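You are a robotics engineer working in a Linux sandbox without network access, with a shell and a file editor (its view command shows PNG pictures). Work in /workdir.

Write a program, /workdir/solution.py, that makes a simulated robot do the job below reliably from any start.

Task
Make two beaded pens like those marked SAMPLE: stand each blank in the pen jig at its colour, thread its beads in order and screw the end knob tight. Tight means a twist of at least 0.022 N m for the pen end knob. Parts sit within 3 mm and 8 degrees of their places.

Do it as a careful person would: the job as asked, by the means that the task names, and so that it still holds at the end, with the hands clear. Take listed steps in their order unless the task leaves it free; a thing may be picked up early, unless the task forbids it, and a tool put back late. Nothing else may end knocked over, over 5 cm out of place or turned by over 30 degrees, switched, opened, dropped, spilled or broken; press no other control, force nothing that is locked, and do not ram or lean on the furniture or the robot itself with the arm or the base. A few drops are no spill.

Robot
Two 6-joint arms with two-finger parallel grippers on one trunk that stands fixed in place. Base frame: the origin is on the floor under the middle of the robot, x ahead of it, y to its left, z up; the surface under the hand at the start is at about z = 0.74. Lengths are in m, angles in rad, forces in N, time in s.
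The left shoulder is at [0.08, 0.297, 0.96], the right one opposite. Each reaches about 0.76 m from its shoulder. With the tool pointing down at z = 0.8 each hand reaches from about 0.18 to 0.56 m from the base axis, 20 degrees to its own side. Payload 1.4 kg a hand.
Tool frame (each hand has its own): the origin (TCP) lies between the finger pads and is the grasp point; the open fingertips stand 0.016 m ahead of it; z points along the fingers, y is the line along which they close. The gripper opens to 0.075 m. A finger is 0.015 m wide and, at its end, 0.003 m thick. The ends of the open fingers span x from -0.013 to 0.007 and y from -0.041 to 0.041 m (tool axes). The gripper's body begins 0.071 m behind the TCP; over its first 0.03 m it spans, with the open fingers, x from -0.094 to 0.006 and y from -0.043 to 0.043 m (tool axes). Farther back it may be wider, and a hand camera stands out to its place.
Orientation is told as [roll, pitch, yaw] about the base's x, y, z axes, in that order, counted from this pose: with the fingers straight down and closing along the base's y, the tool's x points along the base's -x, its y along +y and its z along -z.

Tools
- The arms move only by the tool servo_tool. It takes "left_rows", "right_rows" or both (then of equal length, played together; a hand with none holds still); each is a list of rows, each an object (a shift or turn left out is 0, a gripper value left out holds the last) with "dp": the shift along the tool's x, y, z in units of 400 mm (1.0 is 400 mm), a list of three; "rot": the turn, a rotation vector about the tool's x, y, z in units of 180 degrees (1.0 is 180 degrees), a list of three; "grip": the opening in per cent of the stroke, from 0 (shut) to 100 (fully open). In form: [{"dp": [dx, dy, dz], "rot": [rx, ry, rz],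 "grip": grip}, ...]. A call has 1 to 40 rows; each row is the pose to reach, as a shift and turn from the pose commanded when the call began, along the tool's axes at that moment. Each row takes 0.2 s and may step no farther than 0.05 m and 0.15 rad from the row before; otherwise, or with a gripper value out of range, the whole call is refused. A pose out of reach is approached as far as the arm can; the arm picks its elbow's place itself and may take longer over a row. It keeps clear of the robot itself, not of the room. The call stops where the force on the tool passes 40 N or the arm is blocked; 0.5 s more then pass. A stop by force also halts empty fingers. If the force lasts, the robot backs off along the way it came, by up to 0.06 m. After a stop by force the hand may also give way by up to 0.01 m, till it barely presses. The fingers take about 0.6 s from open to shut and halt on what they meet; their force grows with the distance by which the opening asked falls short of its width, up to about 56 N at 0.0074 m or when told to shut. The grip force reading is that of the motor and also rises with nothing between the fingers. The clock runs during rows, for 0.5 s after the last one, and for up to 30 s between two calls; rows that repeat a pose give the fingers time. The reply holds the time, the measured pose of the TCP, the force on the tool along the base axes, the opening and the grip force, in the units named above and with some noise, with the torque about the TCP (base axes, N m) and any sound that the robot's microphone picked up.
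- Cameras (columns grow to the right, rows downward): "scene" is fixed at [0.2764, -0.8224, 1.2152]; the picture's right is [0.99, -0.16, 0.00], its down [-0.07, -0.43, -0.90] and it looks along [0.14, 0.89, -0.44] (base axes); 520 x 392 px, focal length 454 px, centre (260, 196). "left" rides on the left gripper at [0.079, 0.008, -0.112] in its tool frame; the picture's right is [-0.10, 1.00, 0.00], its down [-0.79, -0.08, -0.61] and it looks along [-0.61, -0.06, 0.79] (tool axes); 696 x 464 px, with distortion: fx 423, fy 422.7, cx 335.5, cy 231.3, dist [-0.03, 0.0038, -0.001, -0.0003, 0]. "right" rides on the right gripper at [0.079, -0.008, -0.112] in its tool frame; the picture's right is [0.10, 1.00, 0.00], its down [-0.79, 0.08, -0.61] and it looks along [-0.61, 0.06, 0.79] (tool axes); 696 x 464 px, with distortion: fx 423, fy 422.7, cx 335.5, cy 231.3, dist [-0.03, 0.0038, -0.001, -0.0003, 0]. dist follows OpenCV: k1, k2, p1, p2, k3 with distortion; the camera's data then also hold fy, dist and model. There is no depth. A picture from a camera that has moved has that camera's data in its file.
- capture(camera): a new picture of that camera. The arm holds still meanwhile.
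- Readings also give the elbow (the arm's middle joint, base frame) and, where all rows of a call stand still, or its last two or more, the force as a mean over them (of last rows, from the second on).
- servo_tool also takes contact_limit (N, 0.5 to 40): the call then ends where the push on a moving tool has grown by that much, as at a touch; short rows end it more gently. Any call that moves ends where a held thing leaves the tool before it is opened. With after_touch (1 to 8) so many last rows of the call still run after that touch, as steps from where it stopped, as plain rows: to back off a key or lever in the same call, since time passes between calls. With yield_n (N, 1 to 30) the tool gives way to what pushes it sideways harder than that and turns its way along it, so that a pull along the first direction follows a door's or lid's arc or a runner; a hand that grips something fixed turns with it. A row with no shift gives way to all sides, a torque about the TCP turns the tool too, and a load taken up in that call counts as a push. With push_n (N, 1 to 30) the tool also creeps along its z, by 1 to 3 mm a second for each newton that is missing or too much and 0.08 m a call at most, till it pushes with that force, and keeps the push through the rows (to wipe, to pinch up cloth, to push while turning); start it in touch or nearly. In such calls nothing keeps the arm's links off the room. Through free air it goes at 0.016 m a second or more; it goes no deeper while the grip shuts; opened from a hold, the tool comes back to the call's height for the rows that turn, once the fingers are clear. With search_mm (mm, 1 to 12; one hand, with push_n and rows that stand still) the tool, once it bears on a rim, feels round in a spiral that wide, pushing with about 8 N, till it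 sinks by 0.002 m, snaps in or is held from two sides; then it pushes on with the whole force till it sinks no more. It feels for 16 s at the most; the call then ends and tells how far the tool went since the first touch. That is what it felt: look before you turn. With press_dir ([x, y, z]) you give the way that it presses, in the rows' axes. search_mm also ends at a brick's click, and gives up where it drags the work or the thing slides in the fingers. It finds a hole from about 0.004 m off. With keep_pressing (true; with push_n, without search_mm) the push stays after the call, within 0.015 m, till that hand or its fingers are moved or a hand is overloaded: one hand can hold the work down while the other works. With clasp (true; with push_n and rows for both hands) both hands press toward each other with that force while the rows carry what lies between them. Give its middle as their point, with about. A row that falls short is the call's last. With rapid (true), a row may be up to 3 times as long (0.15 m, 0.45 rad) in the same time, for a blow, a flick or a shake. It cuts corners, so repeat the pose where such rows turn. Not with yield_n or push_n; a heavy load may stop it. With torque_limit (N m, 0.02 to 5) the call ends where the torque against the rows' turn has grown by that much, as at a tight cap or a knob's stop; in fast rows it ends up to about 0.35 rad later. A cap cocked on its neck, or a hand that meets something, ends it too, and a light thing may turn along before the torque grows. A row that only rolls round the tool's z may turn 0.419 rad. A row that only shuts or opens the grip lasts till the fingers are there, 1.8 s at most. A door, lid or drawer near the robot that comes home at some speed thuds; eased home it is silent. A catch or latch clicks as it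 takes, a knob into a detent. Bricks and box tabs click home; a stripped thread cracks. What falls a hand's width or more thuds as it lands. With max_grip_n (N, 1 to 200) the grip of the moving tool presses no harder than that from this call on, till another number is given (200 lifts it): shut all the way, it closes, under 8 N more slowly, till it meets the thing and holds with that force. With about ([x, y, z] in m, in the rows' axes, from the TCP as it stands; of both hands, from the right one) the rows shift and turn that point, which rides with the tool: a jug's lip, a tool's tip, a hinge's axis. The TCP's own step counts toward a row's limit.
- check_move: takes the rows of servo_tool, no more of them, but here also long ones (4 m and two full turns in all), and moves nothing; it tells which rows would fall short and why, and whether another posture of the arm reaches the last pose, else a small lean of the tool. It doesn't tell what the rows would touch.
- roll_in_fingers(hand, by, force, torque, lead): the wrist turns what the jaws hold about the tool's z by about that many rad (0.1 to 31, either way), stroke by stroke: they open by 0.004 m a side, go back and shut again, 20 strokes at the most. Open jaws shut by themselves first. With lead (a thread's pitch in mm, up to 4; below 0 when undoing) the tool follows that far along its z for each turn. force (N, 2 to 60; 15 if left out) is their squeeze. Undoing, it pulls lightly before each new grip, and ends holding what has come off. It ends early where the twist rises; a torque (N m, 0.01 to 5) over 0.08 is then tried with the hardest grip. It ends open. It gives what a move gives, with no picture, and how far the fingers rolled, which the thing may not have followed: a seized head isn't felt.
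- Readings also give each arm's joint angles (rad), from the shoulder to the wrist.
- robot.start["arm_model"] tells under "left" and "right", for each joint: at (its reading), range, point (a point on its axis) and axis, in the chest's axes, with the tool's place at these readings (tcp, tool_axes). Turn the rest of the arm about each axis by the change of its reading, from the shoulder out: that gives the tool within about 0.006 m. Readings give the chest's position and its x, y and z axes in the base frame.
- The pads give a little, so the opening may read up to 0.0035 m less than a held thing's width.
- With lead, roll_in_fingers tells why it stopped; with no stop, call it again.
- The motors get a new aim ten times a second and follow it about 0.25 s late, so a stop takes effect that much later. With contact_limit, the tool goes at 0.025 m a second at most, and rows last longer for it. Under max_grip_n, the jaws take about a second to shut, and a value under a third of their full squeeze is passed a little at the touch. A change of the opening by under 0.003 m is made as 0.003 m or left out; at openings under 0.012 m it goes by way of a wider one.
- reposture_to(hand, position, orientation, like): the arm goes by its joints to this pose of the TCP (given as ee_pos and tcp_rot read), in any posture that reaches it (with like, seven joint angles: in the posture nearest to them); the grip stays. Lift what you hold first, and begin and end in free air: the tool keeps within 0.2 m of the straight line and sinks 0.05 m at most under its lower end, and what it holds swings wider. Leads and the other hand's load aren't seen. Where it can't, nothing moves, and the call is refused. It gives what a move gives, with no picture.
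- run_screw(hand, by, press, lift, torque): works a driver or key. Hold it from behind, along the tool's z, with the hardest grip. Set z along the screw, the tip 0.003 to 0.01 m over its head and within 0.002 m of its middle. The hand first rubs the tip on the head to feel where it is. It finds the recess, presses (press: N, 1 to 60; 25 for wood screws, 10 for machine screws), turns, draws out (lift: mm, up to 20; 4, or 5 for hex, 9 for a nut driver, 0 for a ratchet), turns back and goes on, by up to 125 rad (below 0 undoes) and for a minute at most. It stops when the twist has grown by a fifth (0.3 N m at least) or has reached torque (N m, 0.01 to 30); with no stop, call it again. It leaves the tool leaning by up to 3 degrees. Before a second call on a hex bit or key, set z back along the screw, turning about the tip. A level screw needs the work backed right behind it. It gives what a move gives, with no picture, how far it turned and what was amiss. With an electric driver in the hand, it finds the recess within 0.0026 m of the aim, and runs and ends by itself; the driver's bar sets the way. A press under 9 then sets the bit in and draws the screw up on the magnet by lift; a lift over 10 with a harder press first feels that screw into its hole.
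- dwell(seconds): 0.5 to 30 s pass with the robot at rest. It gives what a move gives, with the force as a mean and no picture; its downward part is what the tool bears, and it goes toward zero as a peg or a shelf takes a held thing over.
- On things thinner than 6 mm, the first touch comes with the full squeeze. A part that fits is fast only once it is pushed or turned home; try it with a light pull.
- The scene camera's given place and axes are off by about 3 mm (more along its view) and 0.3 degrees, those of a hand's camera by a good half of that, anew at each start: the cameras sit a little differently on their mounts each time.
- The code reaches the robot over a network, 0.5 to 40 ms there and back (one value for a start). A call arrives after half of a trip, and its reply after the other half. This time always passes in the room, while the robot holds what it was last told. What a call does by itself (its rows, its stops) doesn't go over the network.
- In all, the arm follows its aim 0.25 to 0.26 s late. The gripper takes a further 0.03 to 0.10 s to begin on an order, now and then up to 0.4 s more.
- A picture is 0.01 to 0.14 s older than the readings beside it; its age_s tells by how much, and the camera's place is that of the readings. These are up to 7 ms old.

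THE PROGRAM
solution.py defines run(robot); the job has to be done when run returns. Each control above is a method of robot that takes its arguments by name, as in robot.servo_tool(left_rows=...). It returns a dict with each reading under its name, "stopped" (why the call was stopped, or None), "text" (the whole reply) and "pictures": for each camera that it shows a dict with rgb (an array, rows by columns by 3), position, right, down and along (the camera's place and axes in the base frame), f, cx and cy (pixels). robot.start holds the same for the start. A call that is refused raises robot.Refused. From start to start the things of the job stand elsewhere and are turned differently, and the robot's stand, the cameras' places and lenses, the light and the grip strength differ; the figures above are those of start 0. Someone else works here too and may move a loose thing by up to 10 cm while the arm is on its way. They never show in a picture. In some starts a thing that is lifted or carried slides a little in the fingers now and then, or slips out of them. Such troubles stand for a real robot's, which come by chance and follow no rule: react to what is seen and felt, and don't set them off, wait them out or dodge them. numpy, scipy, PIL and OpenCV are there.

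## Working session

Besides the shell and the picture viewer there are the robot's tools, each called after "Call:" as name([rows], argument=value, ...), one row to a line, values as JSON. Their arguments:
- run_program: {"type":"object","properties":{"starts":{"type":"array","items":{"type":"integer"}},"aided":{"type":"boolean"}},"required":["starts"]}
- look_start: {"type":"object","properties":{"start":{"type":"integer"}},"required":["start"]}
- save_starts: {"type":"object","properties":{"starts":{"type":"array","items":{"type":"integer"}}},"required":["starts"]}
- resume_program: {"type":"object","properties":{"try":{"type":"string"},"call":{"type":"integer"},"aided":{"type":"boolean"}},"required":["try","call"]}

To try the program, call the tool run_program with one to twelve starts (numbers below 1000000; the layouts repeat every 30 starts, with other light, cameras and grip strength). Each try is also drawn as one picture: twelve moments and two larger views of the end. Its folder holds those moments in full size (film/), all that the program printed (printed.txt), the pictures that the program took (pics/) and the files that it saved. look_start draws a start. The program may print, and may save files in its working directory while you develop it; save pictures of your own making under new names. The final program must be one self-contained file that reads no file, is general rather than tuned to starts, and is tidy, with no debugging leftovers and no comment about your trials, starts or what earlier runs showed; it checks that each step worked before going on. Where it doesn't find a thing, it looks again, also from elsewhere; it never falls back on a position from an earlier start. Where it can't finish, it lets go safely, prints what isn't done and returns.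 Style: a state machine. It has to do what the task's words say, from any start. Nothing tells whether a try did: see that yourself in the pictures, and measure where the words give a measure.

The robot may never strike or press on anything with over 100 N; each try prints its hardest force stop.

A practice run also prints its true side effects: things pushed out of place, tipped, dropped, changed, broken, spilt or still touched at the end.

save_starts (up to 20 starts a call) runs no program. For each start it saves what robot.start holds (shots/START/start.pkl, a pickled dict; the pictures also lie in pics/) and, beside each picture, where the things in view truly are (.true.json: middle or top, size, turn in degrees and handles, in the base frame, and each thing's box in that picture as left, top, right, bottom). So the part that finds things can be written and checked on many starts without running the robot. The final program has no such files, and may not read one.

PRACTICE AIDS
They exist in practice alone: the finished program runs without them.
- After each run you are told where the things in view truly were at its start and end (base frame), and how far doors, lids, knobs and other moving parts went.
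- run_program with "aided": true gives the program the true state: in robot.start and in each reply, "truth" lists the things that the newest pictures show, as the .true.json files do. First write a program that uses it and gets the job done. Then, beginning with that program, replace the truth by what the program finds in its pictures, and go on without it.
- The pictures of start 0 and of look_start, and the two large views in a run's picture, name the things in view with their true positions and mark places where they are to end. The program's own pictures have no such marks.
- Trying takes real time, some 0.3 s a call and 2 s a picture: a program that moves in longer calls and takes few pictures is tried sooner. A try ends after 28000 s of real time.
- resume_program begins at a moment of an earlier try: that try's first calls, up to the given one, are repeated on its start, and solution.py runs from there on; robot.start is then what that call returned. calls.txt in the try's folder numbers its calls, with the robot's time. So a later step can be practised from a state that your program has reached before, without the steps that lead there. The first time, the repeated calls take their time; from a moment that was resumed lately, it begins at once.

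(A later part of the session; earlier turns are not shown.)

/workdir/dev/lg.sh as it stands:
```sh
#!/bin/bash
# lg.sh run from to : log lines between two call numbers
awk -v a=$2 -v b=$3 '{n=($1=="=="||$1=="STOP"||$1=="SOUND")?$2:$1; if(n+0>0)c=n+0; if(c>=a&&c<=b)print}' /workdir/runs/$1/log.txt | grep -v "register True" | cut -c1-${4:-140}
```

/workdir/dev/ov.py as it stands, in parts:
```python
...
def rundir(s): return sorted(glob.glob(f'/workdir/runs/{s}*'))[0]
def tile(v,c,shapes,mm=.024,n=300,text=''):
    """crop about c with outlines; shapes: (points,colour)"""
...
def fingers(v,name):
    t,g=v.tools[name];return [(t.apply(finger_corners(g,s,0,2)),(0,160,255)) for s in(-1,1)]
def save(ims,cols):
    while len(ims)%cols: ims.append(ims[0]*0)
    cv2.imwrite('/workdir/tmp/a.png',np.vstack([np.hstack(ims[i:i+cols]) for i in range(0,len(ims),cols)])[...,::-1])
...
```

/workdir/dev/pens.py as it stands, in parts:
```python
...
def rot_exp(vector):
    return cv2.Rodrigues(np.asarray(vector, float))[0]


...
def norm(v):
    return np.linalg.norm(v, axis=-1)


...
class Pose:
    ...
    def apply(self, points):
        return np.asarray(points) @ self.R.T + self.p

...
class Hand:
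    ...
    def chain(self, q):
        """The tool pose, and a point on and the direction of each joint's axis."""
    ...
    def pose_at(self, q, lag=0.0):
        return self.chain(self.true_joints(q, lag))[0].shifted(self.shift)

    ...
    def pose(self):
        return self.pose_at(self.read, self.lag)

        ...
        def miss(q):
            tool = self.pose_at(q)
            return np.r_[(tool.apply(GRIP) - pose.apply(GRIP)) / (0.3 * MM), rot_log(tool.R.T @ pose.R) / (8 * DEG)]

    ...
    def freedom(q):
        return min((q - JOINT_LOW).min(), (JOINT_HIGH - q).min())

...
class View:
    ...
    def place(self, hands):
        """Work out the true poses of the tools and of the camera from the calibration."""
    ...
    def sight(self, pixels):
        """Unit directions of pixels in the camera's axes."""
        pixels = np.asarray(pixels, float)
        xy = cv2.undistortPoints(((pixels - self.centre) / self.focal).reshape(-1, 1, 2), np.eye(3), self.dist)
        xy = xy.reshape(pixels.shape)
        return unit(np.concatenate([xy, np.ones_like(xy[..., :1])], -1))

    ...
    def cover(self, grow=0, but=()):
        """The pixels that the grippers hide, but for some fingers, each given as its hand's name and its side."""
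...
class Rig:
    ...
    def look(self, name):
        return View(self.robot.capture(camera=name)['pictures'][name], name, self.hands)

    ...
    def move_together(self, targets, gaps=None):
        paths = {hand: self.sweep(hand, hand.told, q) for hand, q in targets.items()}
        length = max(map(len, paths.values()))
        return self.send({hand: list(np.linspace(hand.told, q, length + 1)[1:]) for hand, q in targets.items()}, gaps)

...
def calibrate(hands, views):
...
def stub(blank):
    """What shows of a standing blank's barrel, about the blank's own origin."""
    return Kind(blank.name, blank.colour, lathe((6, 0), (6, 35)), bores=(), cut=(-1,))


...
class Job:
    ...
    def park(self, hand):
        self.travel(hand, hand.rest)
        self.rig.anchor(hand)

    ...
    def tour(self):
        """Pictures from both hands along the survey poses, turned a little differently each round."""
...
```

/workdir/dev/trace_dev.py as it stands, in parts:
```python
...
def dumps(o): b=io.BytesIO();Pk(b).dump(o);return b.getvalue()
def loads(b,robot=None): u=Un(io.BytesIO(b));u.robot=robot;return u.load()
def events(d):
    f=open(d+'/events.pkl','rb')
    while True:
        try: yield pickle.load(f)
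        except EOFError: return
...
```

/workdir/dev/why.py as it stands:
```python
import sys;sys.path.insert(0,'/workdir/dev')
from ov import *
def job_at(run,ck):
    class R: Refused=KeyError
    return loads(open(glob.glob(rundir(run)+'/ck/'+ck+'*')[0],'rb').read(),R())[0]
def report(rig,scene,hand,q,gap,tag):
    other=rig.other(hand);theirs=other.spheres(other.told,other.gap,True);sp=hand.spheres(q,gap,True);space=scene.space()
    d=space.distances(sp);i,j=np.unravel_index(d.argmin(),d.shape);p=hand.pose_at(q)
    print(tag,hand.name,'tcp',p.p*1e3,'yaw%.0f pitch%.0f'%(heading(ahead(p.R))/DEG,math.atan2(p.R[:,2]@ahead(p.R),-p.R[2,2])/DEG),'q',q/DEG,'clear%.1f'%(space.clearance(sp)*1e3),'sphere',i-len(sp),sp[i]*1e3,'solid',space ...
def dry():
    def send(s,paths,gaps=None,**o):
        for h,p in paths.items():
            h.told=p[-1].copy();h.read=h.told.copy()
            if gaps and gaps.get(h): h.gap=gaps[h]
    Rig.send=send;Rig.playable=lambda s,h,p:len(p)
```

```bash
cd /workdir; sh dev/lg.sh 041_start41 120 175 200; echo ...; sh dev/lg.sh 041_start41 420 472 200
```

```text
   121 follow_held n1 q1.69 seen0.69 loc[15.2  0.2 23.4] tilt0.8 e[ 2.8  2.1 -3. ] T1
== 121 stand ('teal', -1) t159 real229
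   129 settle n3 miss[0.1 0.4 0.8]
   131 follow_held n2 q1.61 seen0.68 loc[16.2 -0.1 21.3] tilt0.7 e[ 3.5  1.8 -2.2] T1
   131 find_marks teal ring q1.64 seen1.00 d[ 1.9  2.9 -2.7] at[497.4 -73.8 787.3] foot[-4.  -4.7 13.8]
   132 settle n1 miss[0.5 0.2 2.1]
   134 follow_held n2 q1.38 seen0.70 loc[15.6  0.4 20.3] tilt0.8 e[ 1.8  1.8 -1.9] T1
   134 find_marks teal ring q1.62 seen1.00 d[ 1.1  2.3 -2.3] at[496.6 -74.4 787.7] foot[-0.1  1.3  9.8]
   139 shows_part teal -1 True
== 139 inspect ('pink', 0) t177 real252
   147 locate cream ball q1.83 at[ 470.8 -279.4  746.9] tilt71 e[-0.2  0.6 -2.1] T100
   147 locate white barrel None
   147 locate end knob q1.03 at[ 471.  -279.8  749. ] tilt90 e[ 122.  -413.8   -7. ] T0
   153 locate cream ball q1.74 at[ 471.2 -279.3  747.2] tilt77 e[ 0.2  0.7 -1.8] T100
   153 locate white barrel None
   153 locate end knob None
== 153 pick ('pink', 0) t198 real272
   grasp right -31/-13 g14 z1>-15/90
   157 follow_loose d[-0.2  0.3  1.3] e[ 0.   1.  -0.5] T100
   158 settle n1 miss[0.5 1.  3.5]
   159 follow_loose d[-0.2  0.1  1.1] e[ 0.   0.8 -0.7] T100
   160 settle n1 miss[-0.5  0.3  1.5]
   161 follow_loose d[-0.1 -0.6  0.7] e[-0.1  0.2  0. ] T100
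   163 grip 16.7 F15.0 z747.4
   165 follow_held n1 q2.50 seen0.60 loc[ 0.7 -0.1  7.9] tilt110.2 e[1.2 1.4 0.5] T101
== 165 set_down ('pink', 0) t211 real284
   168 settle n1 miss[-0.   0.7  2. ]
== 171 inspect ('teal', 0) t224 real296
...
   420 follow_held n2 q1.44 seen0.61 loc[ 1.2 -0.2 10.1] tilt0.2 e[-0.1  0.9  1.3] T1
   420 find_tip q0.88 d[ 0.6 -0.1  0. ] at[495.7 -76.9 909. ] foot[-0.7 -0.3 -7.8]
   425 shows_part teal 4 True
== 425 inspect ('pink', 0) t521 real552
   433 locate cream ball q1.82 at[326.2 -22.3 750.4] tilt76 e[-0.8  1.7  1.4] T100
   433 locate white barrel None
   433 locate end knob q1.26 at[325.6 -19.3 750.7] tilt90 e[ -23.4 -153.3   -5.3] T0
   439 locate cream ball q1.82 at[326.9 -22.7 751.1] tilt104 e[-0.1  1.3  2.1] T100
   439 locate white barrel None
   439 locate end knob q1.24 at[326.7 -19.9 750.9] tilt90 e[ -22.3 -153.9   -5.1] T0
== 439 pick ('pink', 0) t545 real569
   grasp left -39/4 g14 z1>-35/80
   445 follow_loose d[-0.3 -2.  -0.4] e[-0.4 -0.6  1.7] T100
   446 settle n1 miss[-0.9 -2.4  3.5]
   447 follow_loose d[-0.2 -2.6 -1.2] e[-0.3 -1.2  0.9] T100
   450 settle n3 miss[0.2 0.3 0.5]
   451 follow_loose d[ 0.9  0.9 -0.6] e[ 0.6 -0.3  0.4] T100
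   452 grip 16.7 F14.3 z750.5
   454 follow_held n1 q1.94 seen0.62 loc[ 0.1  0.  10.4] tilt85.0 e[-0.5 -0.7  1.5] T99
== 454 thread ('pink', 0) t564 real582
   460 settle n1 miss[-0.4 -1.5  2.7]
   462 follow_held n2 q0.27 seen0.62 loc[ 1.6 -0.1 10.1] tilt0.1 e[ 4.2 -1.7 -0.4] T174
thread: the cream ball is not held as it should be
== 462 recover ('pink', 0) t574 real591
== 463 thread ('pink', 0) t576 real592
   469 settle n1 miss[-0.5 -1.3  2.9]
   471 follow_held n2 q0.15 seen0.62 loc[ 1.8 -0.1  9.6] tilt0.1 e[ 2.7 -1.1 -0.1] T174
thread: the cream ball is not held as it should be
== 471 recover ('pink', 0) t580 real596
== 472 set_down ('pink', 0) t582 real598
set_down: no free spot for the cream ball
== 472 recover ('pink', 0) t582 real598
== 472 set_down ('pink', 0) t582 real598
set_down: no free spot for the cream ball
== 472 recover ('pink', 0) t582 real598
== 472 set_down ('pink', 0) t582 real598
set_down: no free spot for the cream ball
== 472 recover ('pink', 0) t582 real598
== 472 set_down ('pink', 0) t582 real598
set_down: no free spot for the cream ball
Not done: the pink pen lacks cream ball, gold spacer, red book, gold spacer, pink ball, end knob.
Not done: the teal pen lacks end knob.
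```

```bash
cd /workdir && sh dev/lg.sh 041_start50 50 240 200 | head -70; echo ...; sh dev/lg.sh 041_start50 570 590 200
```

```text
   51 read_sample cream ball gold spacer red book gold spacer pink ball
   57 read_sample purple cube yellow daisy white barrel gold spacer green ball
   grasp right 40/25 g14 z1>29/25
   grasp right 70/45 g14 z1>22/45
   grasp right 12/35 g14 z4>22/35
   grasp right 0/25 g14 z1>29/25
   grasp right 50/25 g10 z5>22/25
   grasp right 62/25 g14 z4>29/25
   grasp right 0/25 g14 z4>22/25
== 57 inspect ('pink', -1) t78 real141
   65 locate_blank q1.49 e[ 2.7  0.8 -0.8] T0
== 65 pick ('pink', -1) t96 real153
   grasp left -10/60 g26 z24>-39/60
   69 follow_loose d[-0.3 -0.9 -2.1] e[ 2.4 -0.1 -3. ] T0
   70 settle n1 miss[ 0.4 -1.1  3.5]
   71 follow_loose d[-0.7 -0.7 -2.6] e[ 2.1  0.2 -3.4] T0
   73 settle n2 miss[-0.  -0.7  1.2]
   74 follow_loose d[ 0.8 -0.5  0.2] e[ 2.9 -0.3 -3.2] T0
   76 grip 11.3 F23.5 z811.3
   78 follow_held n1 q2.14 seen0.70 loc[17.6 -0.2 21.4] tilt0.8 e[ 2.9 -0.8 -1.8] T1
== 78 stand ('pink', -1) t111 real171
   87 settle n4 miss[0.6 0.  0.5]
   89 follow_held n2 q2.01 seen0.69 loc[18.1  0.1 20.2] tilt0.2 e[ 4.  -1.7 -0.6] T1
   89 find_marks pink ring q2.01 seen1.00 d[ 0.3 -0.9 -1.1] at[499.5 -56.9 788.9] foot[-1.1  2.2 11.9]
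   91 settle n2 miss[ 0.1  1.  -0.4]
   93 follow_held n2 q2.05 seen0.70 loc[18.1 -0.  19.7] tilt0.5 e[ 2.6 -0.9 -0.4] T1
   93 find_marks pink ring q1.83 seen1.00 d[-0.1 -1.  -1.5] at[499.1 -56.9 788.5] foot[0.7 1.4 7.1]
   98 shows_part pink -1 True
== 98 inspect ('teal', -1) t131 real196
   106 locate_blank q1.33 e[-0.9 -1.1 -1.1] T0
== 106 pick ('teal', -1) t141 real205
   grasp right 40/65 g26 z24>22/65
   112 follow_loose d[ 6.5  9.2 -1.8] e[ 5.6  8.1 -2.9] T0
   113 settle n1 miss[0.3 0.2 6.6]
   114 follow_loose d[-0.2  0.8 -1.9] e[-1.1 -0.3 -3. ] T0
   116 settle n2 miss[ 0.4 -0.1  0.1]
   117 follow_loose None
pick: the teal blank is no longer where it was
== 117 recover ('teal', -1) t159 real223
== 118 survey ('teal', -1) t161 real225
   163 find_loose None
== 163 inspect ('teal', -1) t197 real293
   171 locate_blank q1.16 e[0.7 1.8 0.7] T3
== 171 pick ('teal', -1) t232 real314
   grasp right 40/65 g26 z24>22/65
   177 follow_loose d[ 0.3  2.  -4.7] e[ 1.   3.8 -4. ] T3
   178 settle n1 miss[0.1 0.4 4.4]
   179 follow_loose d[ 0.1  1.2 -0.3] e[0.7 3.  0.4] T3
   183 settle n4 miss[-0.9  0.1 -1.5]
   184 follow_loose None
pick: the teal blank is no longer where it was
== 184 recover ('teal', -1) t252 real334
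== 185 survey ('teal', -1) t254 real335
   230 find_loose None
== 230 inspect ('teal', -1) t290 real399
   238 locate_blank q1.31 e[ 0.9  1.8 -1.6] T4
== 238 pick ('teal', -1) t326 real413
   grasp right 40/65 g26 z24>22/65
...
   573 shows_part pink 2 True
== 573 inspect ('pink', 3) t742 real802
   581 locate gold spacer q2.02 at[ 481.5 -272.8  750.9] tilt0 e[ 0.5  1.2 -1.1] T0
   581 locate yellow daisy q0.94 at[ 481.6 -272.6  750.2] tilt0 e[-51.4 191.4   5.2] T0
== 581 pick ('pink', 3) t753 real810
   grasp right 0/25 g14 z4>29/25
   585 follow_loose None
pick: the gold spacer is no longer where it was
Not done: the pink pen lacks gold spacer, pink ball, end knob.
Not done: the teal blank does not stand in the jig.
```

```bash
cd /workdir && cat dev/m.py | head -20; cat dev/ov.py | head -50; rm -f tmp/a.png; python dev/m.py 041_start50 3 0.6 112-117; cp tmp/a.png tmp/b.png; rm tmp/a.png; python dev/m.py 041_start41 3 0.6 454-462; sed -n '/^11[0-7] /p' runs/041_start50/moves.txt | cut -c1-220
```

```text
import sys,cv2,numpy as np,glob
# m.py run cols scale calls...   (upright hand pictures of a traced run)
run=glob.glob(f'/workdir/runs/{sys.argv[1]}*')[0];cols,sc=int(sys.argv[2]),float(sys.argv[3]);ims=[]
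have=sorted(int(f.split('/')[-1][:-4]) for f in glob.glob(run+'/v/*.jpg'));calls=[]
for a in sys.argv[4:]:
    lo,hi=(a.split('-')*2)[:2];calls+=[c for c in have if int(lo)<=c<=int(hi)]
for c in calls:
    im=cv2.resize(cv2.imread(f'{run}/v/{c}.jpg')[::-1,::-1],None,fx=sc,fy=sc,interpolation=cv2.INTER_CUBIC if sc>1 else cv2.INTER_AREA)
    cv2.putText(im,str(c),(4,16),0,.55,(0,255,255),1);ims.append(im)
while len(ims)%cols: ims.append(ims[0]*0)
cv2.imwrite('/workdir/tmp/a.png',np.vstack([np.hstack(ims[i:i+cols]) for i in range(0,len(ims),cols)]))
import sys,glob;sys.path.insert(0,'/workdir/dev')
from trace_dev import *
def rundir(s): return sorted(glob.glob(f'/workdir/runs/{s}*'))[0]
def tile(v,c,shapes,mm=.024,n=300,text=''):
    """crop about c with outlines; shapes: (points,colour)"""
    p=v.project(np.array(c));s=v.scale(np.array(c))*mm
    g=np.stack(np.meshgrid(np.linspace(1,-1,n),np.linspace(1,-1,n)),-1)*s+p
    im=cv2.remap(v.balanced(),g.astype(np.float32),None,cv2.INTER_CUBIC);im=np.uint8(np.clip(255*(np.maximum(im,0)/230)**.75,0,255)).copy()
    for pts,col in shapes:
        q=(1-(v.project(pts)-p)/s)/2*(n-1)
        if len(pts)==1: cv2.drawMarker(im,tuple(np.int32(np.round(q[0])).tolist()),col,cv2.MARKER_CROSS,7)
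        else: cv2.polylines(im,[np.int32(np.round(cv2.convexHull(np.float32(q))*16))],True,col,1,cv2.LINE_AA,4)
    cv2.putText(im,f'{getattr(v,"call","")} {text}',(3,13),0,.42,(255,255,0),1);return im
def fingers(v,name):
    t,g=v.tools[name];return [(t.apply(finger_corners(g,s,0,2)),(0,160,255)) for s in(-1,1)]
def save(ims,cols):
    while len(ims)%cols: ims.append(ims[0]*0)
    cv2.imwrite('/workdir/tmp/a.png',np.vstack([np.hstack(ims[i:i+cols]) for i in range(0,len(ims),cols)])[...,::-1])
def tiles(run,lo,hi,names):
    ims=[]
    for c,st,name,b,r in events(rundir(run)):
        if not lo<=c<=hi or name not in names: continue
        a,k=loads(b);r=loads(r)
        if name=='follow_held':
            part,hand,vs=a[:3]
            for v in vs: ims.append(tile(v,r.pose.p,fingers(v,hand.name)+[(r.pose.apply(part.kind.points),(0,255,0))]+[(r.pose.apply([[0,0,e*part.kind.height/2]]),(0,255,0)) for e in(-1,1)],.05 if part.kind.blank else .024,text=f'held q{r.quality:.2f}'))
        if name=='find_marks':
            for v in a[2]: ims.append(tile(v,r.pose.p,[(r.pose.apply(m.points),(0,255,0)) for m in a[0]],text=f'marks q{r.quality:.2f}'))
        if name=='find_tip':
            for v in a[2]: ims.append(tile(v,r[0],[(m.points+r[0],(0,255,0)) for m in a[0]]+[(a[3],(255,0,255))],text=f'tip q{r[1]:.2f}'))
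        if name=='follow_loose' and r:
            v=a[1][-1];ims.append(tile(v,r.p,fingers(v,v.name)+[(r.apply(a[0].kind.points),(0,255,0))],text='loose'))
        if name=='locate':
            for v in a[3]: ims.append(tile(v,a[2],[(r.pose.apply(r.kind.points),(0,255,0))]+[(r.pose.apply([[0,0,e*r.kind.height/2]]),(255,0,255)) for e in r.kind.bores] if r else [],text=f'{a[1].name} '+(f'q{r.quality:.2f}' if r else '-')))
    return ims
if __name__=='__main__':
    ims=[]
    for spec in sys.argv[3:]:
        run,rng=spec.split(':');lo,hi=(rng.split('-')*2)[:2];ims+=tiles(run,int(lo),int(hi),sys.argv[2].split(','))
    save(ims,int(sys.argv[1]))
110 r 21 t154.0 grip [595.7  94.1 844.6] lag [ 0.8 -2.7  2.6] dq [-0.11, -0.54, 0.58, -0.19, -0.01, 0.0] gap38.0 F [-0.4, 0.1, -0.7] 
113 r 6 t156.0 grip [640.  138.3 843.7] lag [0.4 0.2 6.6] dq [0.12, -0.25, -0.81, 0.85, -0.0, -0.17] gap38.0 F [0.2, -0.2, -0.3] 
115 r 4 t157.5 grip [633.9 129.9 821.5] lag [0.9 0.2 6.4] dq [-0.2, -0.86, 0.77, -0.51, -0.25, 0.04] gap38.0 F [8.4, 6.1, -1.2] 
116 r 4 t158.8 grip [633.3 129.6 815.1] lag [ 1.7 -0.9  5.2] dq [-0.1, -0.51, 0.19, -0.06, -0.35, 0.0] gap38.0 F [-4.7, -3.0, 1.9] 
```

View /workdir/tmp/b.png

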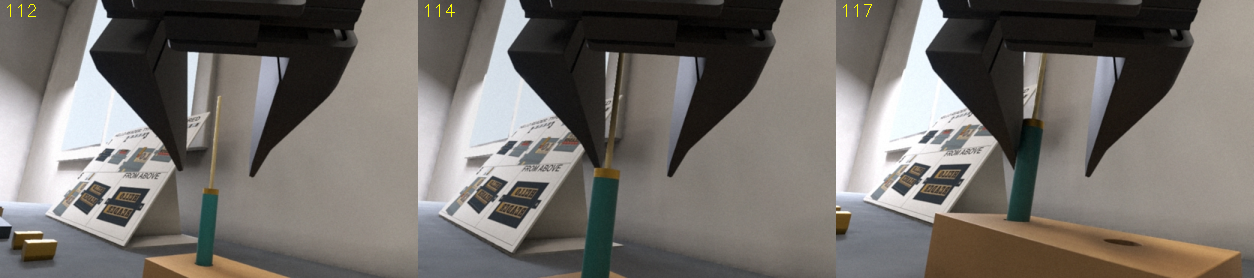

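View /workdir/tmp/a.png

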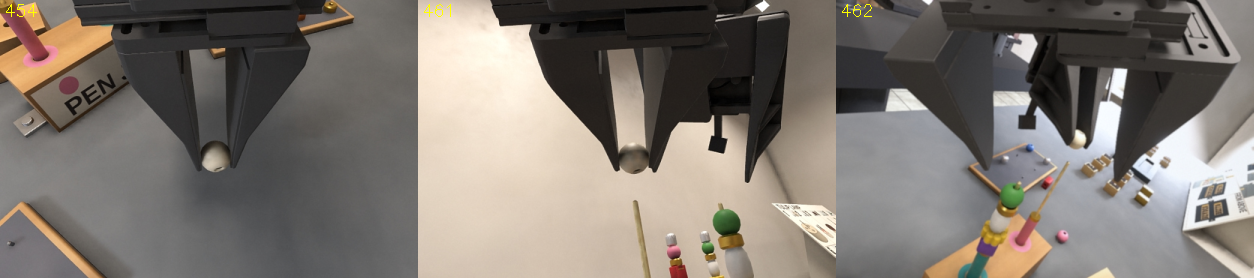

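```bash
cd /workdir && cat > tmp/t11.py <<'EOT'
import sys;sys.path.insert(0,'dev')
from ov import *
ims=[]
for c,st,name,b,r in events(rundir('041_start50')):
    if name=='follow_loose' and 110<=c<=184:
        a,k=loads(b);r=loads(r);part,vs=a[:2];v=vs[-1]
        t=[t for t in v.truth if 'teal pen' in t['name']][0];tc=np.array(t['centre'])-.033*UP
        sh=fingers(v,v.name)+[(part.pose.apply(stub(part.kind).points),(255,0,255)),(tc+stub(part.kind).points,(255,255,0))]
        if r: sh+=[(r.apply(stub(part.kind).points),(0,255,0))]
        ims.append(tile(v,tc+.02*UP,sh,.05))
        print(c,np.degrees(v.arms[v.name][0]).round(0),tc*1e3,t['tilt'])
save(ims,3)
from why import *
j=job_at('041_start50','106_pick')
for h in j.rig.hands: print(h.name,h.offsets/DEG,h.shift*1e3,h.mount.p*1e3)
EOT
rm -f tmp/a.png; python tmp/t11.py; cat src/40_calib.py
```

```text
112 [ 34.  59.  70. -10.  85.  -4.] [634. 130. 794.] 0
114 [35. 86. 15. 17. 86. -4.] [634. 130. 794.] 0
117 [35. 79. 36.  4. 85. -4.] [635. 127. 794.] 3
177 [34. 60. 68. -8. 85. -4.] [635. 127. 794.] 3
179 [35. 79. 31.  9. 85. -4.] [635. 127. 794.] 3
184 [35. 80. 34.  5. 85. -4.] [636. 127. 794.] 4
left [-0.1  0.2  0.1  0.6  0.2  4.6] [7.  1.9 5.2] [  79.6    8.1 -111.9]
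right [-0.   0.1 -0.2 -5.4  0.1  1.9] [-20.9  -0.7   6.8] [  78.8   -7.3 -111.3]
# ---------------------------------------------------------------- self-calibration

# Survey poses of the left hand, mirrored for the right: x, y, z, yaw, pitch, roll (degrees).
SURVEY = [(0.27, 0.37, 0.92, 10, -22, 0), (0.41, 0.40, 0.93, 15, -8, 0), (0.485, 0.36, 0.995, -10, 12, 8),
          (0.38, 0.42, 0.95, -40, 5, -12), (0.45, 0.24, 0.99, -60, 27, -8), (0.525, 0.19, 1.015, -20, 28, 0),
          (0.45, 0.15, 1.02, -15, 35, 12), (0.41, 0.10, 0.97, 5, 0, -14), (0.34, 0.10, 0.91, -30, -12, 0),
          (0.24, 0.12, 0.91, -20, -18, 5), (0.31, 0.12, 0.86, -30, 25, 10), (0.35, 0.20, 0.88, -75, 20, 0),
          (0.36, 0.17, 0.95, -15, 48, -10), (0.29, 0.29, 0.90, 20, 12, 10)]
ARM_SPREAD = np.r_[np.array([0.45, 0.4, 0.4, 2.5, 1.5, 3.0]) * DEG, [1.0 * MM] * 3]    # joint offsets and shift


def sample(image, pixels):
    """Bilinear values of a float image at an array of pixel positions."""
    shape = pixels.shape[:-1]
    grid = pixels.reshape(-1, shape[-1], 2).astype(np.float32)
    parts = [cv2.remap(image, grid[i:i + 30000], None, cv2.INTER_LINEAR, borderMode=cv2.BORDER_REPLICATE)
             for i in range(0, len(grid), 30000)]
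    return np.concatenate(parts).reshape(shape + image.shape[2:])


def fit_gain(hand, views):
    colours = [colour for colour in (view.table_colour() for view in views) if colour is not None]
    hand.gain = 100 / np.median(colours, 0)


def fit_mount(hand, views):
    """Shift the camera on its mount till the model's fingertips cover those in its pictures."""
    grey = np.mean([np.log(v.rgb.mean(2) + 10) for v in views], 0).astype(np.float32)
    grey = cv2.GaussianBlur(grey, (0, 0), 0.8)
    view = views[0]
    (_, back, front, thick), (z1, back1, front1, thick1) = FINGER_SECTIONS[:2]
    edges = [((back1, 0, z1), (back, 0, FINGER_TIP), 14), ((back, 0, FINGER_TIP), (front, 0, FINGER_TIP), 8),
             ((front, 0, FINGER_TIP), (front, thick, FINGER_TIP), 8),
             ((front, thick, FINGER_TIP), (front1, thick1, z1), 16)]
    tool, gap = view.tools[hand.name]
    points, normals = [], []
    for sign, (a, b, count) in itertools.product((-1, 1), edges):
        line = (np.linspace(a, b, count + 2)[1:-1] + [0, gap / 2, 0]) * [1, sign, 1]
        along = unit(np.diff(view.project(tool.apply(line[[0, -1]])), axis=0)[0])
        points.append(tool.apply(line))
        normals += [sign * np.array([along[1], -along[0]])] * count
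    points, normals = np.vstack(points), np.array(normals)
    best = np.zeros(3)
    for step, reach in ((0.5 * MM, 10), (0.12 * MM, 5)):
        shifts = best + step * np.array(list(itertools.product(range(-reach, reach + 1), repeat=3)))
        pixels = view.project(points - (shifts @ tool.R.T)[:, None])
        contrast = sample(grey, pixels + normals) - sample(grey, pixels - normals)
        best = shifts[np.argmax(np.tanh(contrast / 0.6).mean(1) - 0.002 * (norm(shifts) / MM) ** 2 / 4)]
    hand.mount = hand.mount.shifted(best)


def match_views(views):
    """Pairs of sight lines that show the same feature: first view, second view, and both directions."""
    sift = cv2.SIFT_create(700, contrastThreshold=0.02, enable_precise_upscale=True)
    features = []
    for view in views:
        free = np.uint8(~view.cover(10))
        points, codes = sift.detectAndCompute(cv2.cvtColor(view.rgb, cv2.COLOR_RGB2GRAY), free)
        keep = [i for i, point in enumerate(points) if point.size < 14]
        features.append((view.sight([points[i].pt for i in keep]), np.sqrt(codes[keep] / codes[keep].sum(1)[:, None]))
                        if len(keep) > 10 else None)
    pairs = []
    for i, j in itertools.combinations([k for k, f in enumerate(features) if f], 2):
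        likeness = features[i][1] @ features[j][1].T
        best = likeness.argmax(1)
        second, first = np.sqrt(np.maximum(2 - 2 * np.partition(likeness, -2, axis=1)[:, -2:], 0)).T
        good = np.flatnonzero((first < 0.75 * second) & (first < 0.4) & (likeness.argmax(0)[best] == np.arange(len(best))))
        good = good[np.argsort(first[good])][:60]
        pairs += [(i, j, *features[i][0][k], *features[j][0][best[k]]) for k in good]
    pairs = np.array(pairs).reshape(-1, 8)
    return pairs[:, 0].astype(int), pairs[:, 1].astype(int), pairs[:, 2:5], pairs[:, 5:]


def fit_offsets(hands, views):
    """Find the joints' zero offsets that make all sight lines to common features meet.

    Returns the share of the matches that the fit explains and their number."""
    i, j, sight_i, sight_j = match_views(views)
    owner = [[hand.name for hand in hands].index(view.name) for view in views]
    wobble = np.array([0.08, 0.04, 0.04, 0.06, 0.06, 0.08]) * DEG
    spread = np.r_[ARM_SPREAD, ARM_SPREAD, np.tile(wobble, len(views))]
    x = np.zeros(len(spread))
    for tolerance in np.r_[np.geomspace(0.08, 0.0015, 18), [0.0015] * 4]:
        places, axes, moves = [], [], np.zeros((len(views), 6, len(x)))
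        anchors = []
        for hand, own in zip(hands, (x[:9], x[9:18])):
            # The readings of an arm are nearly true at the spot of the table that lies ahead of its shoulder.
            spot = Pose(np.array([0.48, 0.3 * hand.side, TABLE]), FINGERS_DOWN)
            hand.offsets = own[:6].copy()
            tool, points, joints = hand.chain(hand.true_joints(hand.solve(spot)))
            hand.shift = spot.p - tool.p + own[6:]
            anchors.append(np.c_[-np.cross(joints, tool.p - points).T, np.eye(3)])
        for n, (view, k) in enumerate(zip(views, owner)):
            own = slice(18 + 6 * n, 24 + 6 * n)
            tool, points, joints = hands[k].chain(hands[k].true_joints(*view.arms[view.name][:2]) + x[own])
            camera = tool @ hands[k].mount
            places.append(camera.p + hands[k].shift)
            axes.append(camera.R)
            moves[n, :, own] = moves[n, :, 9 * k:9 * k + 6] = np.vstack([joints.T, np.cross(joints, camera.p - points).T])
            moves[n, 3:, 9 * k:9 * k + 9] += anchors[k]
        places, axes = np.array(places), np.array(axes)
        a, b = np.einsum('nij,nj->ni', axes[i], sight_i), np.einsum('nij,nj->ni', axes[j], sight_j)
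        base = places[j] - places[i]
        normal = np.cross(a, b)
        range_a = (np.cross(base, b) * normal).sum(1) / (norm(normal) ** 2 + 1e-9)
        range_b = (np.cross(base, a) * normal).sum(1) / (norm(normal) ** 2 + 1e-9)
        size = np.hypot(norm(np.cross(base, a)), norm(np.cross(base, b))) + 1e-6
        miss = (base * normal).sum(1) / size
        sound = (np.minimum(range_a, range_b) > 0.06) & (places[i, 2] + range_a * a[:, 2] > TABLE - 0.02 - 3 * tolerance)
        weight = sound / (1 + (miss / tolerance) ** 2) / tolerance
        flat = miss[:, None] / size[:, None]
        by_base = normal - flat * (2 * base - a * (a * base).sum(1)[:, None] - b * (b * base).sum(1)[:, None])
        by_i = np.c_[np.cross(a, np.cross(b, base) + flat * base * (a * base).sum(1)[:, None]), -by_base]
        by_j = np.c_[np.cross(b, np.cross(base, a) + flat * base * (b * base).sum(1)[:, None]), by_base]
        rows = (np.einsum('nk,nkm->nm', by_i, moves[i]) + np.einsum('nk,nkm->nm', by_j, moves[j])) * (weight / size)[:, None]
        x -= np.linalg.solve(0.3 * rows.T @ rows + np.diag(spread ** -2), 0.3 * rows.T @ (weight * miss) + x / spread ** 2)
    for view in views:
        view.place(hands)
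    explained = sound & (abs(miss) < 0.003)
    return explained.mean(), explained.sum()


def calibrate(hands, views):
    for hand in hands:
        fit_mount(hand, [view for view in views if view.name == hand.name])
    share, count = fit_offsets(hands, views)
    if share < 0.18 or count < 250:
        raise Setback('the pictures do not fit together')
    for hand in hands:
        fit_gain(hand, [view for view in views if view.name == hand.name])
    for view in views:
        view.place(hands)
```

View /workdir/tmp/a.png

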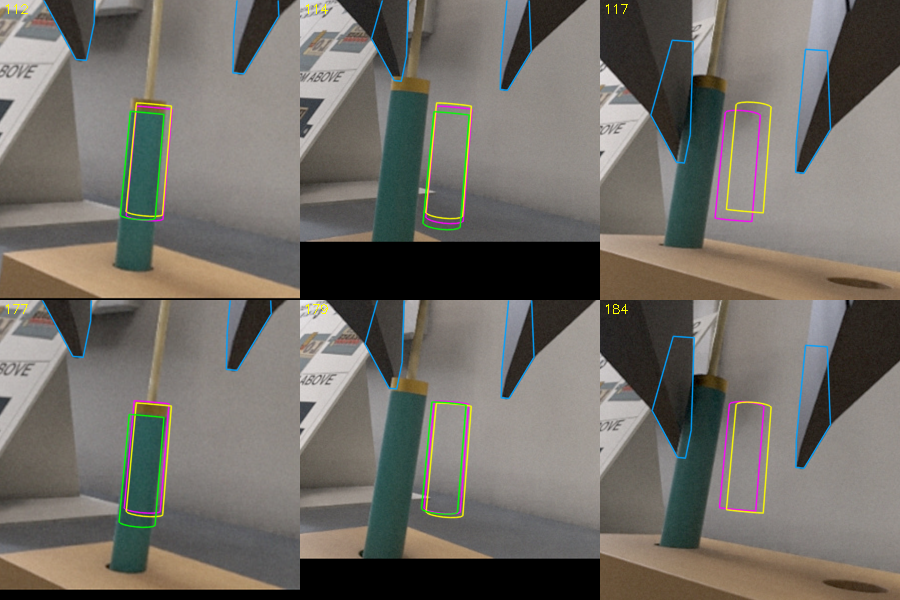

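```bash
cd /workdir && ls dev; cat dev/why.py | head -30; cat > tmp/t12.py <<'EOT'
import sys;sys.path.insert(0,'dev')
from ov import *
for c,st,name,b,r in events(rundir('041_start50')):
    if name=='follow_loose' and c==114:
        a,k=loads(b);v=a[1][-1]
        for t in v.truth[:4]: print(t)
        print(len(v.truth))
EOT
python tmp/t12.py
```

```text
__pycache__
base.py
build.sh
collect2.py
crop.py
data.py
ed.py
errs.py
errs2.py
go.sh
kfit.py
knobset.py
lg.sh
m.py
mont.py
ov.py
pens.py
picks.py
recon.py
reheld.py
sfm.py
sfm2.py
sfm2show.py
tfix.py
tknob.py
tloc.py
tlook.py
tloose.py
tplan.py
tplan2.py
trace_dev.py
trod.py
tscene.py
tside.py
why.py
xp.py
import sys;sys.path.insert(0,'/workdir/dev')
from ov import *
def job_at(run,ck):
    class R: Refused=KeyError
    return loads(open(glob.glob(rundir(run)+'/ck/'+ck+'*')[0],'rb').read(),R())[0]
def report(rig,scene,hand,q,gap,tag):
    other=rig.other(hand);theirs=other.spheres(other.told,other.gap,True);sp=hand.spheres(q,gap,True);space=scene.space()
    d=space.distances(sp);i,j=np.unravel_index(d.argmin(),d.shape);p=hand.pose_at(q)
    print(tag,hand.name,'tcp',p.p*1e3,'yaw%.0f pitch%.0f'%(heading(ahead(p.R))/DEG,math.atan2(p.R[:,2]@ahead(p.R),-p.R[2,2])/DEG),'q',q/DEG,'clear%.1f'%(space.clearance(sp)*1e3),'sphere',i-len(sp),sp[i]*1e3,'solid',space.solids[j]*1e3,'sep%.1f'%(separation(sp,theirs)*1e3))
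def dry():
    def send(s,paths,gaps=None,**o):
        for h,p in paths.items():
            h.told=p[-1].copy();h.read=h.told.copy()
            if gaps and gaps.get(h): h.gap=gaps[h]
    Rig.send=send;Rig.playable=lambda s,h,p:len(p)
{'name': 'pink pen blank', 'centre': [0.497, -0.056, 0.828], 'size': [0.012, 0.012, 0.164], 'yaw': -119.0, 'tilt': 1, 'foot_top_z': [0.746, 0.91]}
{'name': 'cream ball bead', 'centre': [0.55, -0.309, 0.748], 'size': [0.018, 0.018, 0.016], 'yaw': -61.0, 'tilt': 0, 'foot_top_z': [0.74, 0.756]}
{'name': 'gold spacer bead', 'centre': [0.461, -0.394, 0.748], 'size': [0.016, 0.016, 0.008], 'yaw': 113.0, 'tilt': 58, 'foot_top_z': [0.738, 0.758]}
{'name': 'red book bead', 'centre': [0.423, 0.124, 0.759], 'size': [0.018, 0.012, 0.022], 'yaw': -119.0, 'tilt': 0, 'foot_top_z': [0.748, 0.77]}
16
```

```bash
cd /workdir && cat > dev/pnp.py <<'EOT'
"""camera position error of every recorded view, from points triangulated in the survey"""
import sys;sys.path.insert(0,'/workdir/dev')
from why import *
cv2.setNumThreads(1)
sift=cv2.SIFT_create(900,contrastThreshold=0.015,enable_precise_upscale=True)
def feats(v):
    pts,codes=sift.detectAndCompute(cv2.cvtColor(v.rgb,cv2.COLOR_RGB2GRAY),np.uint8(~v.cover(10)))
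    keep=[i for i,p in enumerate(pts) if p.size<20]
    if len(keep)<8: return None
    return v.sight([pts[i].pt for i in keep]),np.sqrt(codes[keep]/codes[keep].sum(1)[:,None])
def match(a,b):
    L=a[1]@b[1].T;best=L.argmax(1);s,f=np.sqrt(np.maximum(2-2*np.partition(L,-2,axis=1)[:,-2:],0)).T
    g=np.flatnonzero((f<.75*s)&(f<.42)&(L.argmax(0)[best]==np.arange(len(best))));return g,best[g]
def collect(run):
    views={};survey=None
    for c,st,name,b,r in events(rundir(run)):
        a,k=loads(b)
        for x in a:
            if isinstance(x,View): x=[x]
            if isinstance(x,list) and x and isinstance(x[0],View):
                if name=='find_loose' and survey is None: survey=x
                for v in x: views.setdefault(v.call,v)
    j=job_at(run,'')
    cks=sorted(glob.glob(rundir(run)+'/ck/*'),key=lambda f:int(f.split('/')[-1].split('_')[0]))
    j=job_at(run,cks[2].split('/')[-1][:-4])
    for v in views.values(): v.place(j.rig.hands)
    return j,[views[v.call] for v in survey],views
if __name__=='__main__':
  for run in sys.argv[1:]:
    j,survey,views=collect(run)
    vs=[views[c] for c in sorted(views)]
    F=[feats(v) for v in vs];pairs=[]
    idx=[i for i,v in enumerate(vs) if F[i]];sv=[i for i in idx if vs[i] in survey]
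    for i in idx:
        for k in idx:
            if k<i and (k in sv or (i*7+k*3)%5==0):
                g,h=match(F[i],F[k])
                if len(g)>=5: pairs+=[(i,k,*F[i][0][a],*F[k][0][b]) for a,b in list(zip(g,h))[:40]]
    pickle.dump((dumps(j.rig.hands),[(v.call,v.name,v.arms[v.name]) for v in vs],np.array(pairs)),open(f'/workdir/tmp/pnp_{run}.pkl','wb'))
    print(run,len(vs),len(pairs),[(h.shift*1e3).round() for h in j.rig.hands],flush=True)
EOT
cat > tmp/t13.py <<'EOT'
import sys;sys.path.insert(0,'/workdir/dev')
from why import *
for d in sorted(glob.glob('runs/03[89]*')+glob.glob('runs/041*')):
    run=d.split('/')[1]
    cks=sorted(glob.glob(d+'/ck/*'),key=lambda f:int(f.split('/')[-1].split('_')[0]))
    j=job_at(run,cks[2].split('/')[-1][:-4])
    print(run,*[f'{h.offsets[3:]/DEG} {h.shift*1e3}' for h in j.rig.hands])
EOT
python tmp/t13.py; time python dev/pnp.py 041_start50
```

```text
038_start60 [ 0.7  0.9 -1.8] [ 6.6 -2.2  5.4] [ 0.3 -1.1  3.2] [ 4.5 -5.2  4.2]
038_start67 [ 2.6  0.6 -1. ] [13.9 -0.8  0.8] [-4.3  1.6  1.4] [-17.8   0.9   3.6]
039_start61 [ 2.9  1.3 -5.9] [14.  -6.7 -0.1] [-2.3 -0.8  2.3] [-6.8 -3.5  5.9]
039_start62 [1.5 0.3 0.7] [9.2 0.5 4.4] [ 1.  -0.6 -1.4] [9.  0.8 3.5]
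039_start63 [-1.6  1.3  1. ] [-4.1  0.1  5.8] [-1.6 -0.3  0.3] [-0.7 -2.5  7.3]
039_start65 [-0.3  0.2 -1.6] [ 2.  -2.4  6.6] [ 2.2  0.1 -0.2] [13.3 -0.4  3.5]
039_start70 [-1.7 -0.6 -0.5] [-1.4  1.2  8.5] [-1.1  2.4 -0.5] [-0.5  1.9  6. ]
039_start76 [ 2.2  0.8 -1.4] [11.8 -2.1  2.1] [-0.5  1.2  1.6] [2.6 1.1 4.9]
039_start78 [ 0.1 -0.8  0.6] [4.7 2.  5.4] [ 1.  -0.9 -2.2] [10.3 -0.3  6.4]
039_start97 [ 2.7  0.8 -0.6] [14.8 -1.9  1.5] [-4.2  1.7  1.7] [-16.7  -0.2   5.1]
041_start41 [ 1.1 -1.8  3.4] [9.2 5.7 4.8] [ 3.5 -0.4 -3.4] [20.6  1.4  4. ]
041_start47 [-2.2  0.4  2.3] [-6.1  2.   5.9] [-0.8 -0.6  3.3] [-3.2 -2.9  3.1]
041_start50 [0.6 0.2 4.6] [7.  1.9 5.2] [-5.4  0.1  1.9] [-20.9  -0.7   6.8]
041_start52 [ 1.3 -0.2  3.7] [8.7 4.  3.8] [ 2.2 -1.6 -0.9] [13.7 -2.8  3.1]
041_start50 258 66225 [array([7., 2., 5.]), array([-21.,  -1.,   7.])]
real	0m18.282s
user	0m21.039s
sys	0m1.303s
```

```bash
cd /workdir && cat > dev/pnp2.py <<'EOT'
import sys;sys.path.insert(0,'/workdir/dev')
from why import *
import scipy.sparse as sp, scipy.sparse.linalg as spl
def load(run):
    hb,meta,pairs=pickle.load(open(f'/workdir/tmp/pnp_{run}.pkl','rb'));hands={h.name:h for h in loads(hb)}
    return hands,meta,pairs
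def solve(run,sig=.005,rs=.25):
    hands,meta,pairs=load(run)
    cams=[hands[n].pose_at(q,lag)@hands[n].mount for c,n,(q,lag,g) in meta];N=len(cams)
    i,j,si,sj=pairs[:,0].astype(int),pairs[:,1].astype(int),pairs[:,2:5],pairs[:,5:]
    x=np.zeros((N,6));spread=np.tile([rs*DEG]*3+[sig]*3,N)
    for tol in np.r_[np.geomspace(.04,.0015,14),[.0015]*4]:
        places=np.array([c.p for c in cams])+x[:,3:];axes=np.array([rot_exp(d[:3])@c.R for c,d in zip(cams,x)])
        a,b=np.einsum('nij,nj->ni',axes[i],si),np.einsum('nij,nj->ni',axes[j],sj);base=places[j]-places[i];normal=np.cross(a,b)
        ra=(np.cross(base,b)*normal).sum(1)/(norm(normal)**2+1e-9);rb=(np.cross(base,a)*normal).sum(1)/(norm(normal)**2+1e-9)
        size=np.hypot(norm(np.cross(base,a)),norm(np.cross(base,b)))+1e-6;miss=(base*normal).sum(1)/size
        sound=(np.minimum(ra,rb)>.06)&(places[i,2]+ra*a[:,2]>TABLE-.02-3*tol)&(norm(base)>.03)
        w=sound/(1+(miss/tol)**2)/tol;flat=miss[:,None]/size[:,None]
        bb=normal-flat*(2*base-a*(a*base).sum(1)[:,None]-b*(b*base).sum(1)[:,None])
        bi=np.c_[np.cross(a,np.cross(b,base)+flat*base*(a*base).sum(1)[:,None]),-bb];bj=np.c_[np.cross(b,np.cross(base,a)+flat*base*(b*base).sum(1)[:,None]),bb]
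        M=len(i);J=sp.csr_matrix(((np.c_[bi,bj]*(w/size)[:,None]).ravel(),(np.repeat(np.arange(M),12),np.c_[6*i[:,None]+np.arange(6),6*j[:,None]+np.arange(6)].ravel())),(M,6*N))
        H=(.3*J.T@J).toarray()+np.diag(spread**-2)
        x-=np.linalg.solve(H,.3*J.T@(w*miss)+x.ravel()/spread**2).reshape(N,6)
    good=sound&(abs(miss)<.003);n=np.bincount(i[good],minlength=N)+np.bincount(j[good],minlength=N)
    return hands,meta,x,n,np.sqrt(np.diag(np.linalg.inv(H))).reshape(N,6)
if __name__=='__main__':
    run,name=sys.argv[1:3]
    hands,meta,x,n,sd=solve(run);h=hands[name];print(h.shift*1e3)
    rows=[]
    for (c,nm,(q,lag,g)),d,k,s in zip(meta,x,n,sd):
        if nm==name and s[3:].max()<.002:
            t,p,ax=h.chain(q);J=np.vstack([np.cross(ax,t.p-p).T,ax.T]);dq=np.linalg.solve(J,np.r_[h.shift,0,0,0])
            rows.append((q[2],f'{c:4d} q{(q/DEG).round().astype(int)} n{k:4d} dp{d[3:]*1e3} rot{d[:3]/DEG} dq{dq/DEG}'))
    rows.sort()
    last=-9
    for q,l in rows:
        if q-last>2.5*DEG or q<45*DEG: print(l);last=q
EOT
time python dev/pnp2.py 041_start50 right
```

```text
[-20.9  -0.7   6.8]
 179 q[35 79 31  9 85 -4] n 177 dp[14.  -5.6 -3.3] rot[-0.1  0.1 -0.3] dq[  1.1 -13.3  25.5 -12.2   1.    0.5]
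 535 q[ 47  64  44  52  84 -15] n 100 dp[ 5.1 -1.3 -2.1] rot[-0.   0.1 -0.1] dq[ 1.6 -6.5 11.1 -4.8  0.5  1.5]
 545 q[ 48  63  47  50  83 -15] n  33 dp[ 2.8 -1.7 -2.5] rot[-0.1  0.  -0. ] dq[ 1.6 -6.1 10.3 -4.4  0.5  1.5]
 542 q[ 48  66  52  43  83 -15] n  22 dp[ 3.1 -1.9 -0.8] rot[-0.   0.  -0.1] dq[ 1.6 -5.7  9.7 -4.2  0.5  1.5]
 347 q[-5 36 54 78 96 -9] n 220 dp[ 2.6 -0.  -1.8] rot[ 0.   0.  -0.1] dq[-0.3 -6.2  8.5 -2.3 -0.1 -0.3]
  31 q[ -5  34  57  76  94 -15] n 787 dp[ 1.1  0.4 -0.6] rot[ 0.   0.  -0.1] dq[-0.3 -6.   8.  -2.  -0.1 -0.3]
 512 q[29 42 59 58 90 -3] n 216 dp[ 1.  -0.7 -0.8] rot[-0.  0.  0.] dq[ 1.1 -5.6  8.  -2.4  0.4  1.1]
 515 q[29 42 62 55 90 -3] n 152 dp[-0.2 -1.  -0.4] rot[ 0.  0. -0.] dq[ 1.1 -5.4  7.7 -2.3  0.4  1.1]
  28 q[-16  39  65  84  90  -1] n 511 dp[-0.4 -0.6  0.3] rot[-0.  -0.1 -0.1] dq[-0.8 -5.6  7.7 -2.1  0.1 -0.8]
 258 q[22 32 68 74 78 27] n 356 dp[-1.3  0.4 -0.7] rot[-0. -0.  0.] dq[ 1.  -5.2  6.5 -1.5  0.1  1. ]
 194 q[35 39 71 82 90  0] n 134 dp[-0.8  0.6 -0.4] rot[ 0.   0.1 -0. ] dq[ 1.6 -4.7  6.2 -1.6 -0.3  1.5]
 353 q[  2  24  75  72  64 -51] n 324 dp[-0.9  0.4  0.1] rot[-0.  0.  0.] dq[ 0.  -5.   5.5 -0.6  0.   0. ]
 573 q[28 32 79 48 89 -3] n 304 dp[ 0.8 -1.  -0.8] rot[-0.   0.1 -0.2] dq[ 1.2 -4.7  5.7 -1.1  0.4  1.1]
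  57 q[ 16  39  82  30 125  39] n  87 dp[-0.1  1.  -0.4] rot[0.1 0.  0. ] dq[ 0.6 -4.9  6.6 -1.3  0.3  0.7]
 485 q[  5  42  85  46  67 -64] n 186 dp[-0.4  0.5  0.8] rot[ 0.  -0.1  0.1] dq[ 0.2 -5.   7.2 -2.2  0.   0.2]
 492 q[  6  48  88  38  67 -64] n 111 dp[0.2 0.2 1.1] rot[-0.  -0.   0.1] dq[ 0.2 -4.8  7.4 -2.7  0.   0.2]
 145 q[-18  20 102  80  91  -2] n  40 dp[ 1.   0.7 -0.5] rot[ 0. -0. -0.] dq[-1.2 -4.5  4.6 -0.1  0.5 -1.2]
 478 q[ 10  34 106  15  89  -3] n 277 dp[ 1.   0.5 -0.2] rot[-0. -0.  0.] dq[ 0.4 -4.5  5.8 -1.3  0.2  0.4]
 578 q[  5  31 110  13  92   2] n 199 dp[ 0.7 -0.5  0.2] rot[ 0. -0. -0.] dq[ 0.2 -4.5  5.6 -1.1  0.1  0.1]
 203 q[ 17   8 119  44  72 -63] n 210 dp[ 0.1  0.2 -0.3] rot[ 0.1 -0.1  0. ] dq[ 1.  -4.9  3.9  0.6  0.2  1.1]
 142 q[  7  -3 125  53 105  33] n  64 dp[-1.2  1.5  0.1] rot[ 0.1  0.  -0. ] dq[ 0.4 -5.1  3.2  2.   0.   0.5]
 329 q[ 43   5 128  26 107  18] n 194 dp[ 0.2  1.2 -1.6] rot[0.  0.1 0. ] dq[ 2.7 -3.9  2.5  2.2  0.9  2.6]
 200 q[ 42   3 131  22 102   6] n 167 dp[ 0.8 -0.4 -0.9] rot[ 0.1  0.2 -0.1] dq[ 2.7 -4.1  2.5  2.1  1.1  2.6]
 397 q[ 17 -18 137  13  77  -3] n 403 dp[ 0.5  0.9 -0.8] rot[ 0.1 -0.1  0. ] dq[ 1.3 -5.6  2.2  3.2  1.   0.9]
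real	0m2.121s
user	0m2.368s
sys	0m0.092s
```

```bash
cd /workdir && cat > solution.py <<'EOT'
import sys;sys.path.insert(0,'/workdir/dev')
from pnp import *
from scipy.optimize import brentq
def run(robot):
    job=Job(robot);rig=job.rig
    vs=job.tour();calibrate(rig.hands,vs);n0=len(vs)
    for h in rig.hands: job.park(h)
    h=max(rig.hands,key=lambda h:norm(h.shift));print(h.name,h.shift)
    for q0,pitch,z,q4 in ((35,40,1.0,90),(0,40,1.0,70),(20,65,1.05,90)):
        for q2 in (95,80,70,62,55,50,45,40,35,30,25,20,16,30,45,62,80):
            def mk(q1): return np.radians([q0,q1,q2,180-pitch-q1-q2,q4,0])
            try: q=mk(brentq(lambda q1:h.chain(mk(q1))[0].p[2]-z,-20,90))
            except ValueError: continue
            if h.freedom(q)<.03: continue
            r=rig.move_together({h:q})
            if r: print(r)
            vs.append(rig.look(h.name))
    F=[feats(v) for v in vs];pairs=[];idx=[i for i,v in enumerate(vs) if F[i]]
    for i in idx:
        for k in idx:
            if k<i:
                g,m=match(F[i],F[k])
                if len(g)>=5: pairs+=[(i,k,*F[i][0][a],*F[k][0][b]) for a,b in list(zip(g,m))[:60]]
    import os;tag=os.getcwd().split('/')[-1]
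    pickle.dump((dumps(rig.hands),[(c,v.name,v.arms[v.name]) for c,v in enumerate(vs)],np.array(pairs)),open(f'pnp.pkl','wb'))
EOT
```

```text
(no output)
```

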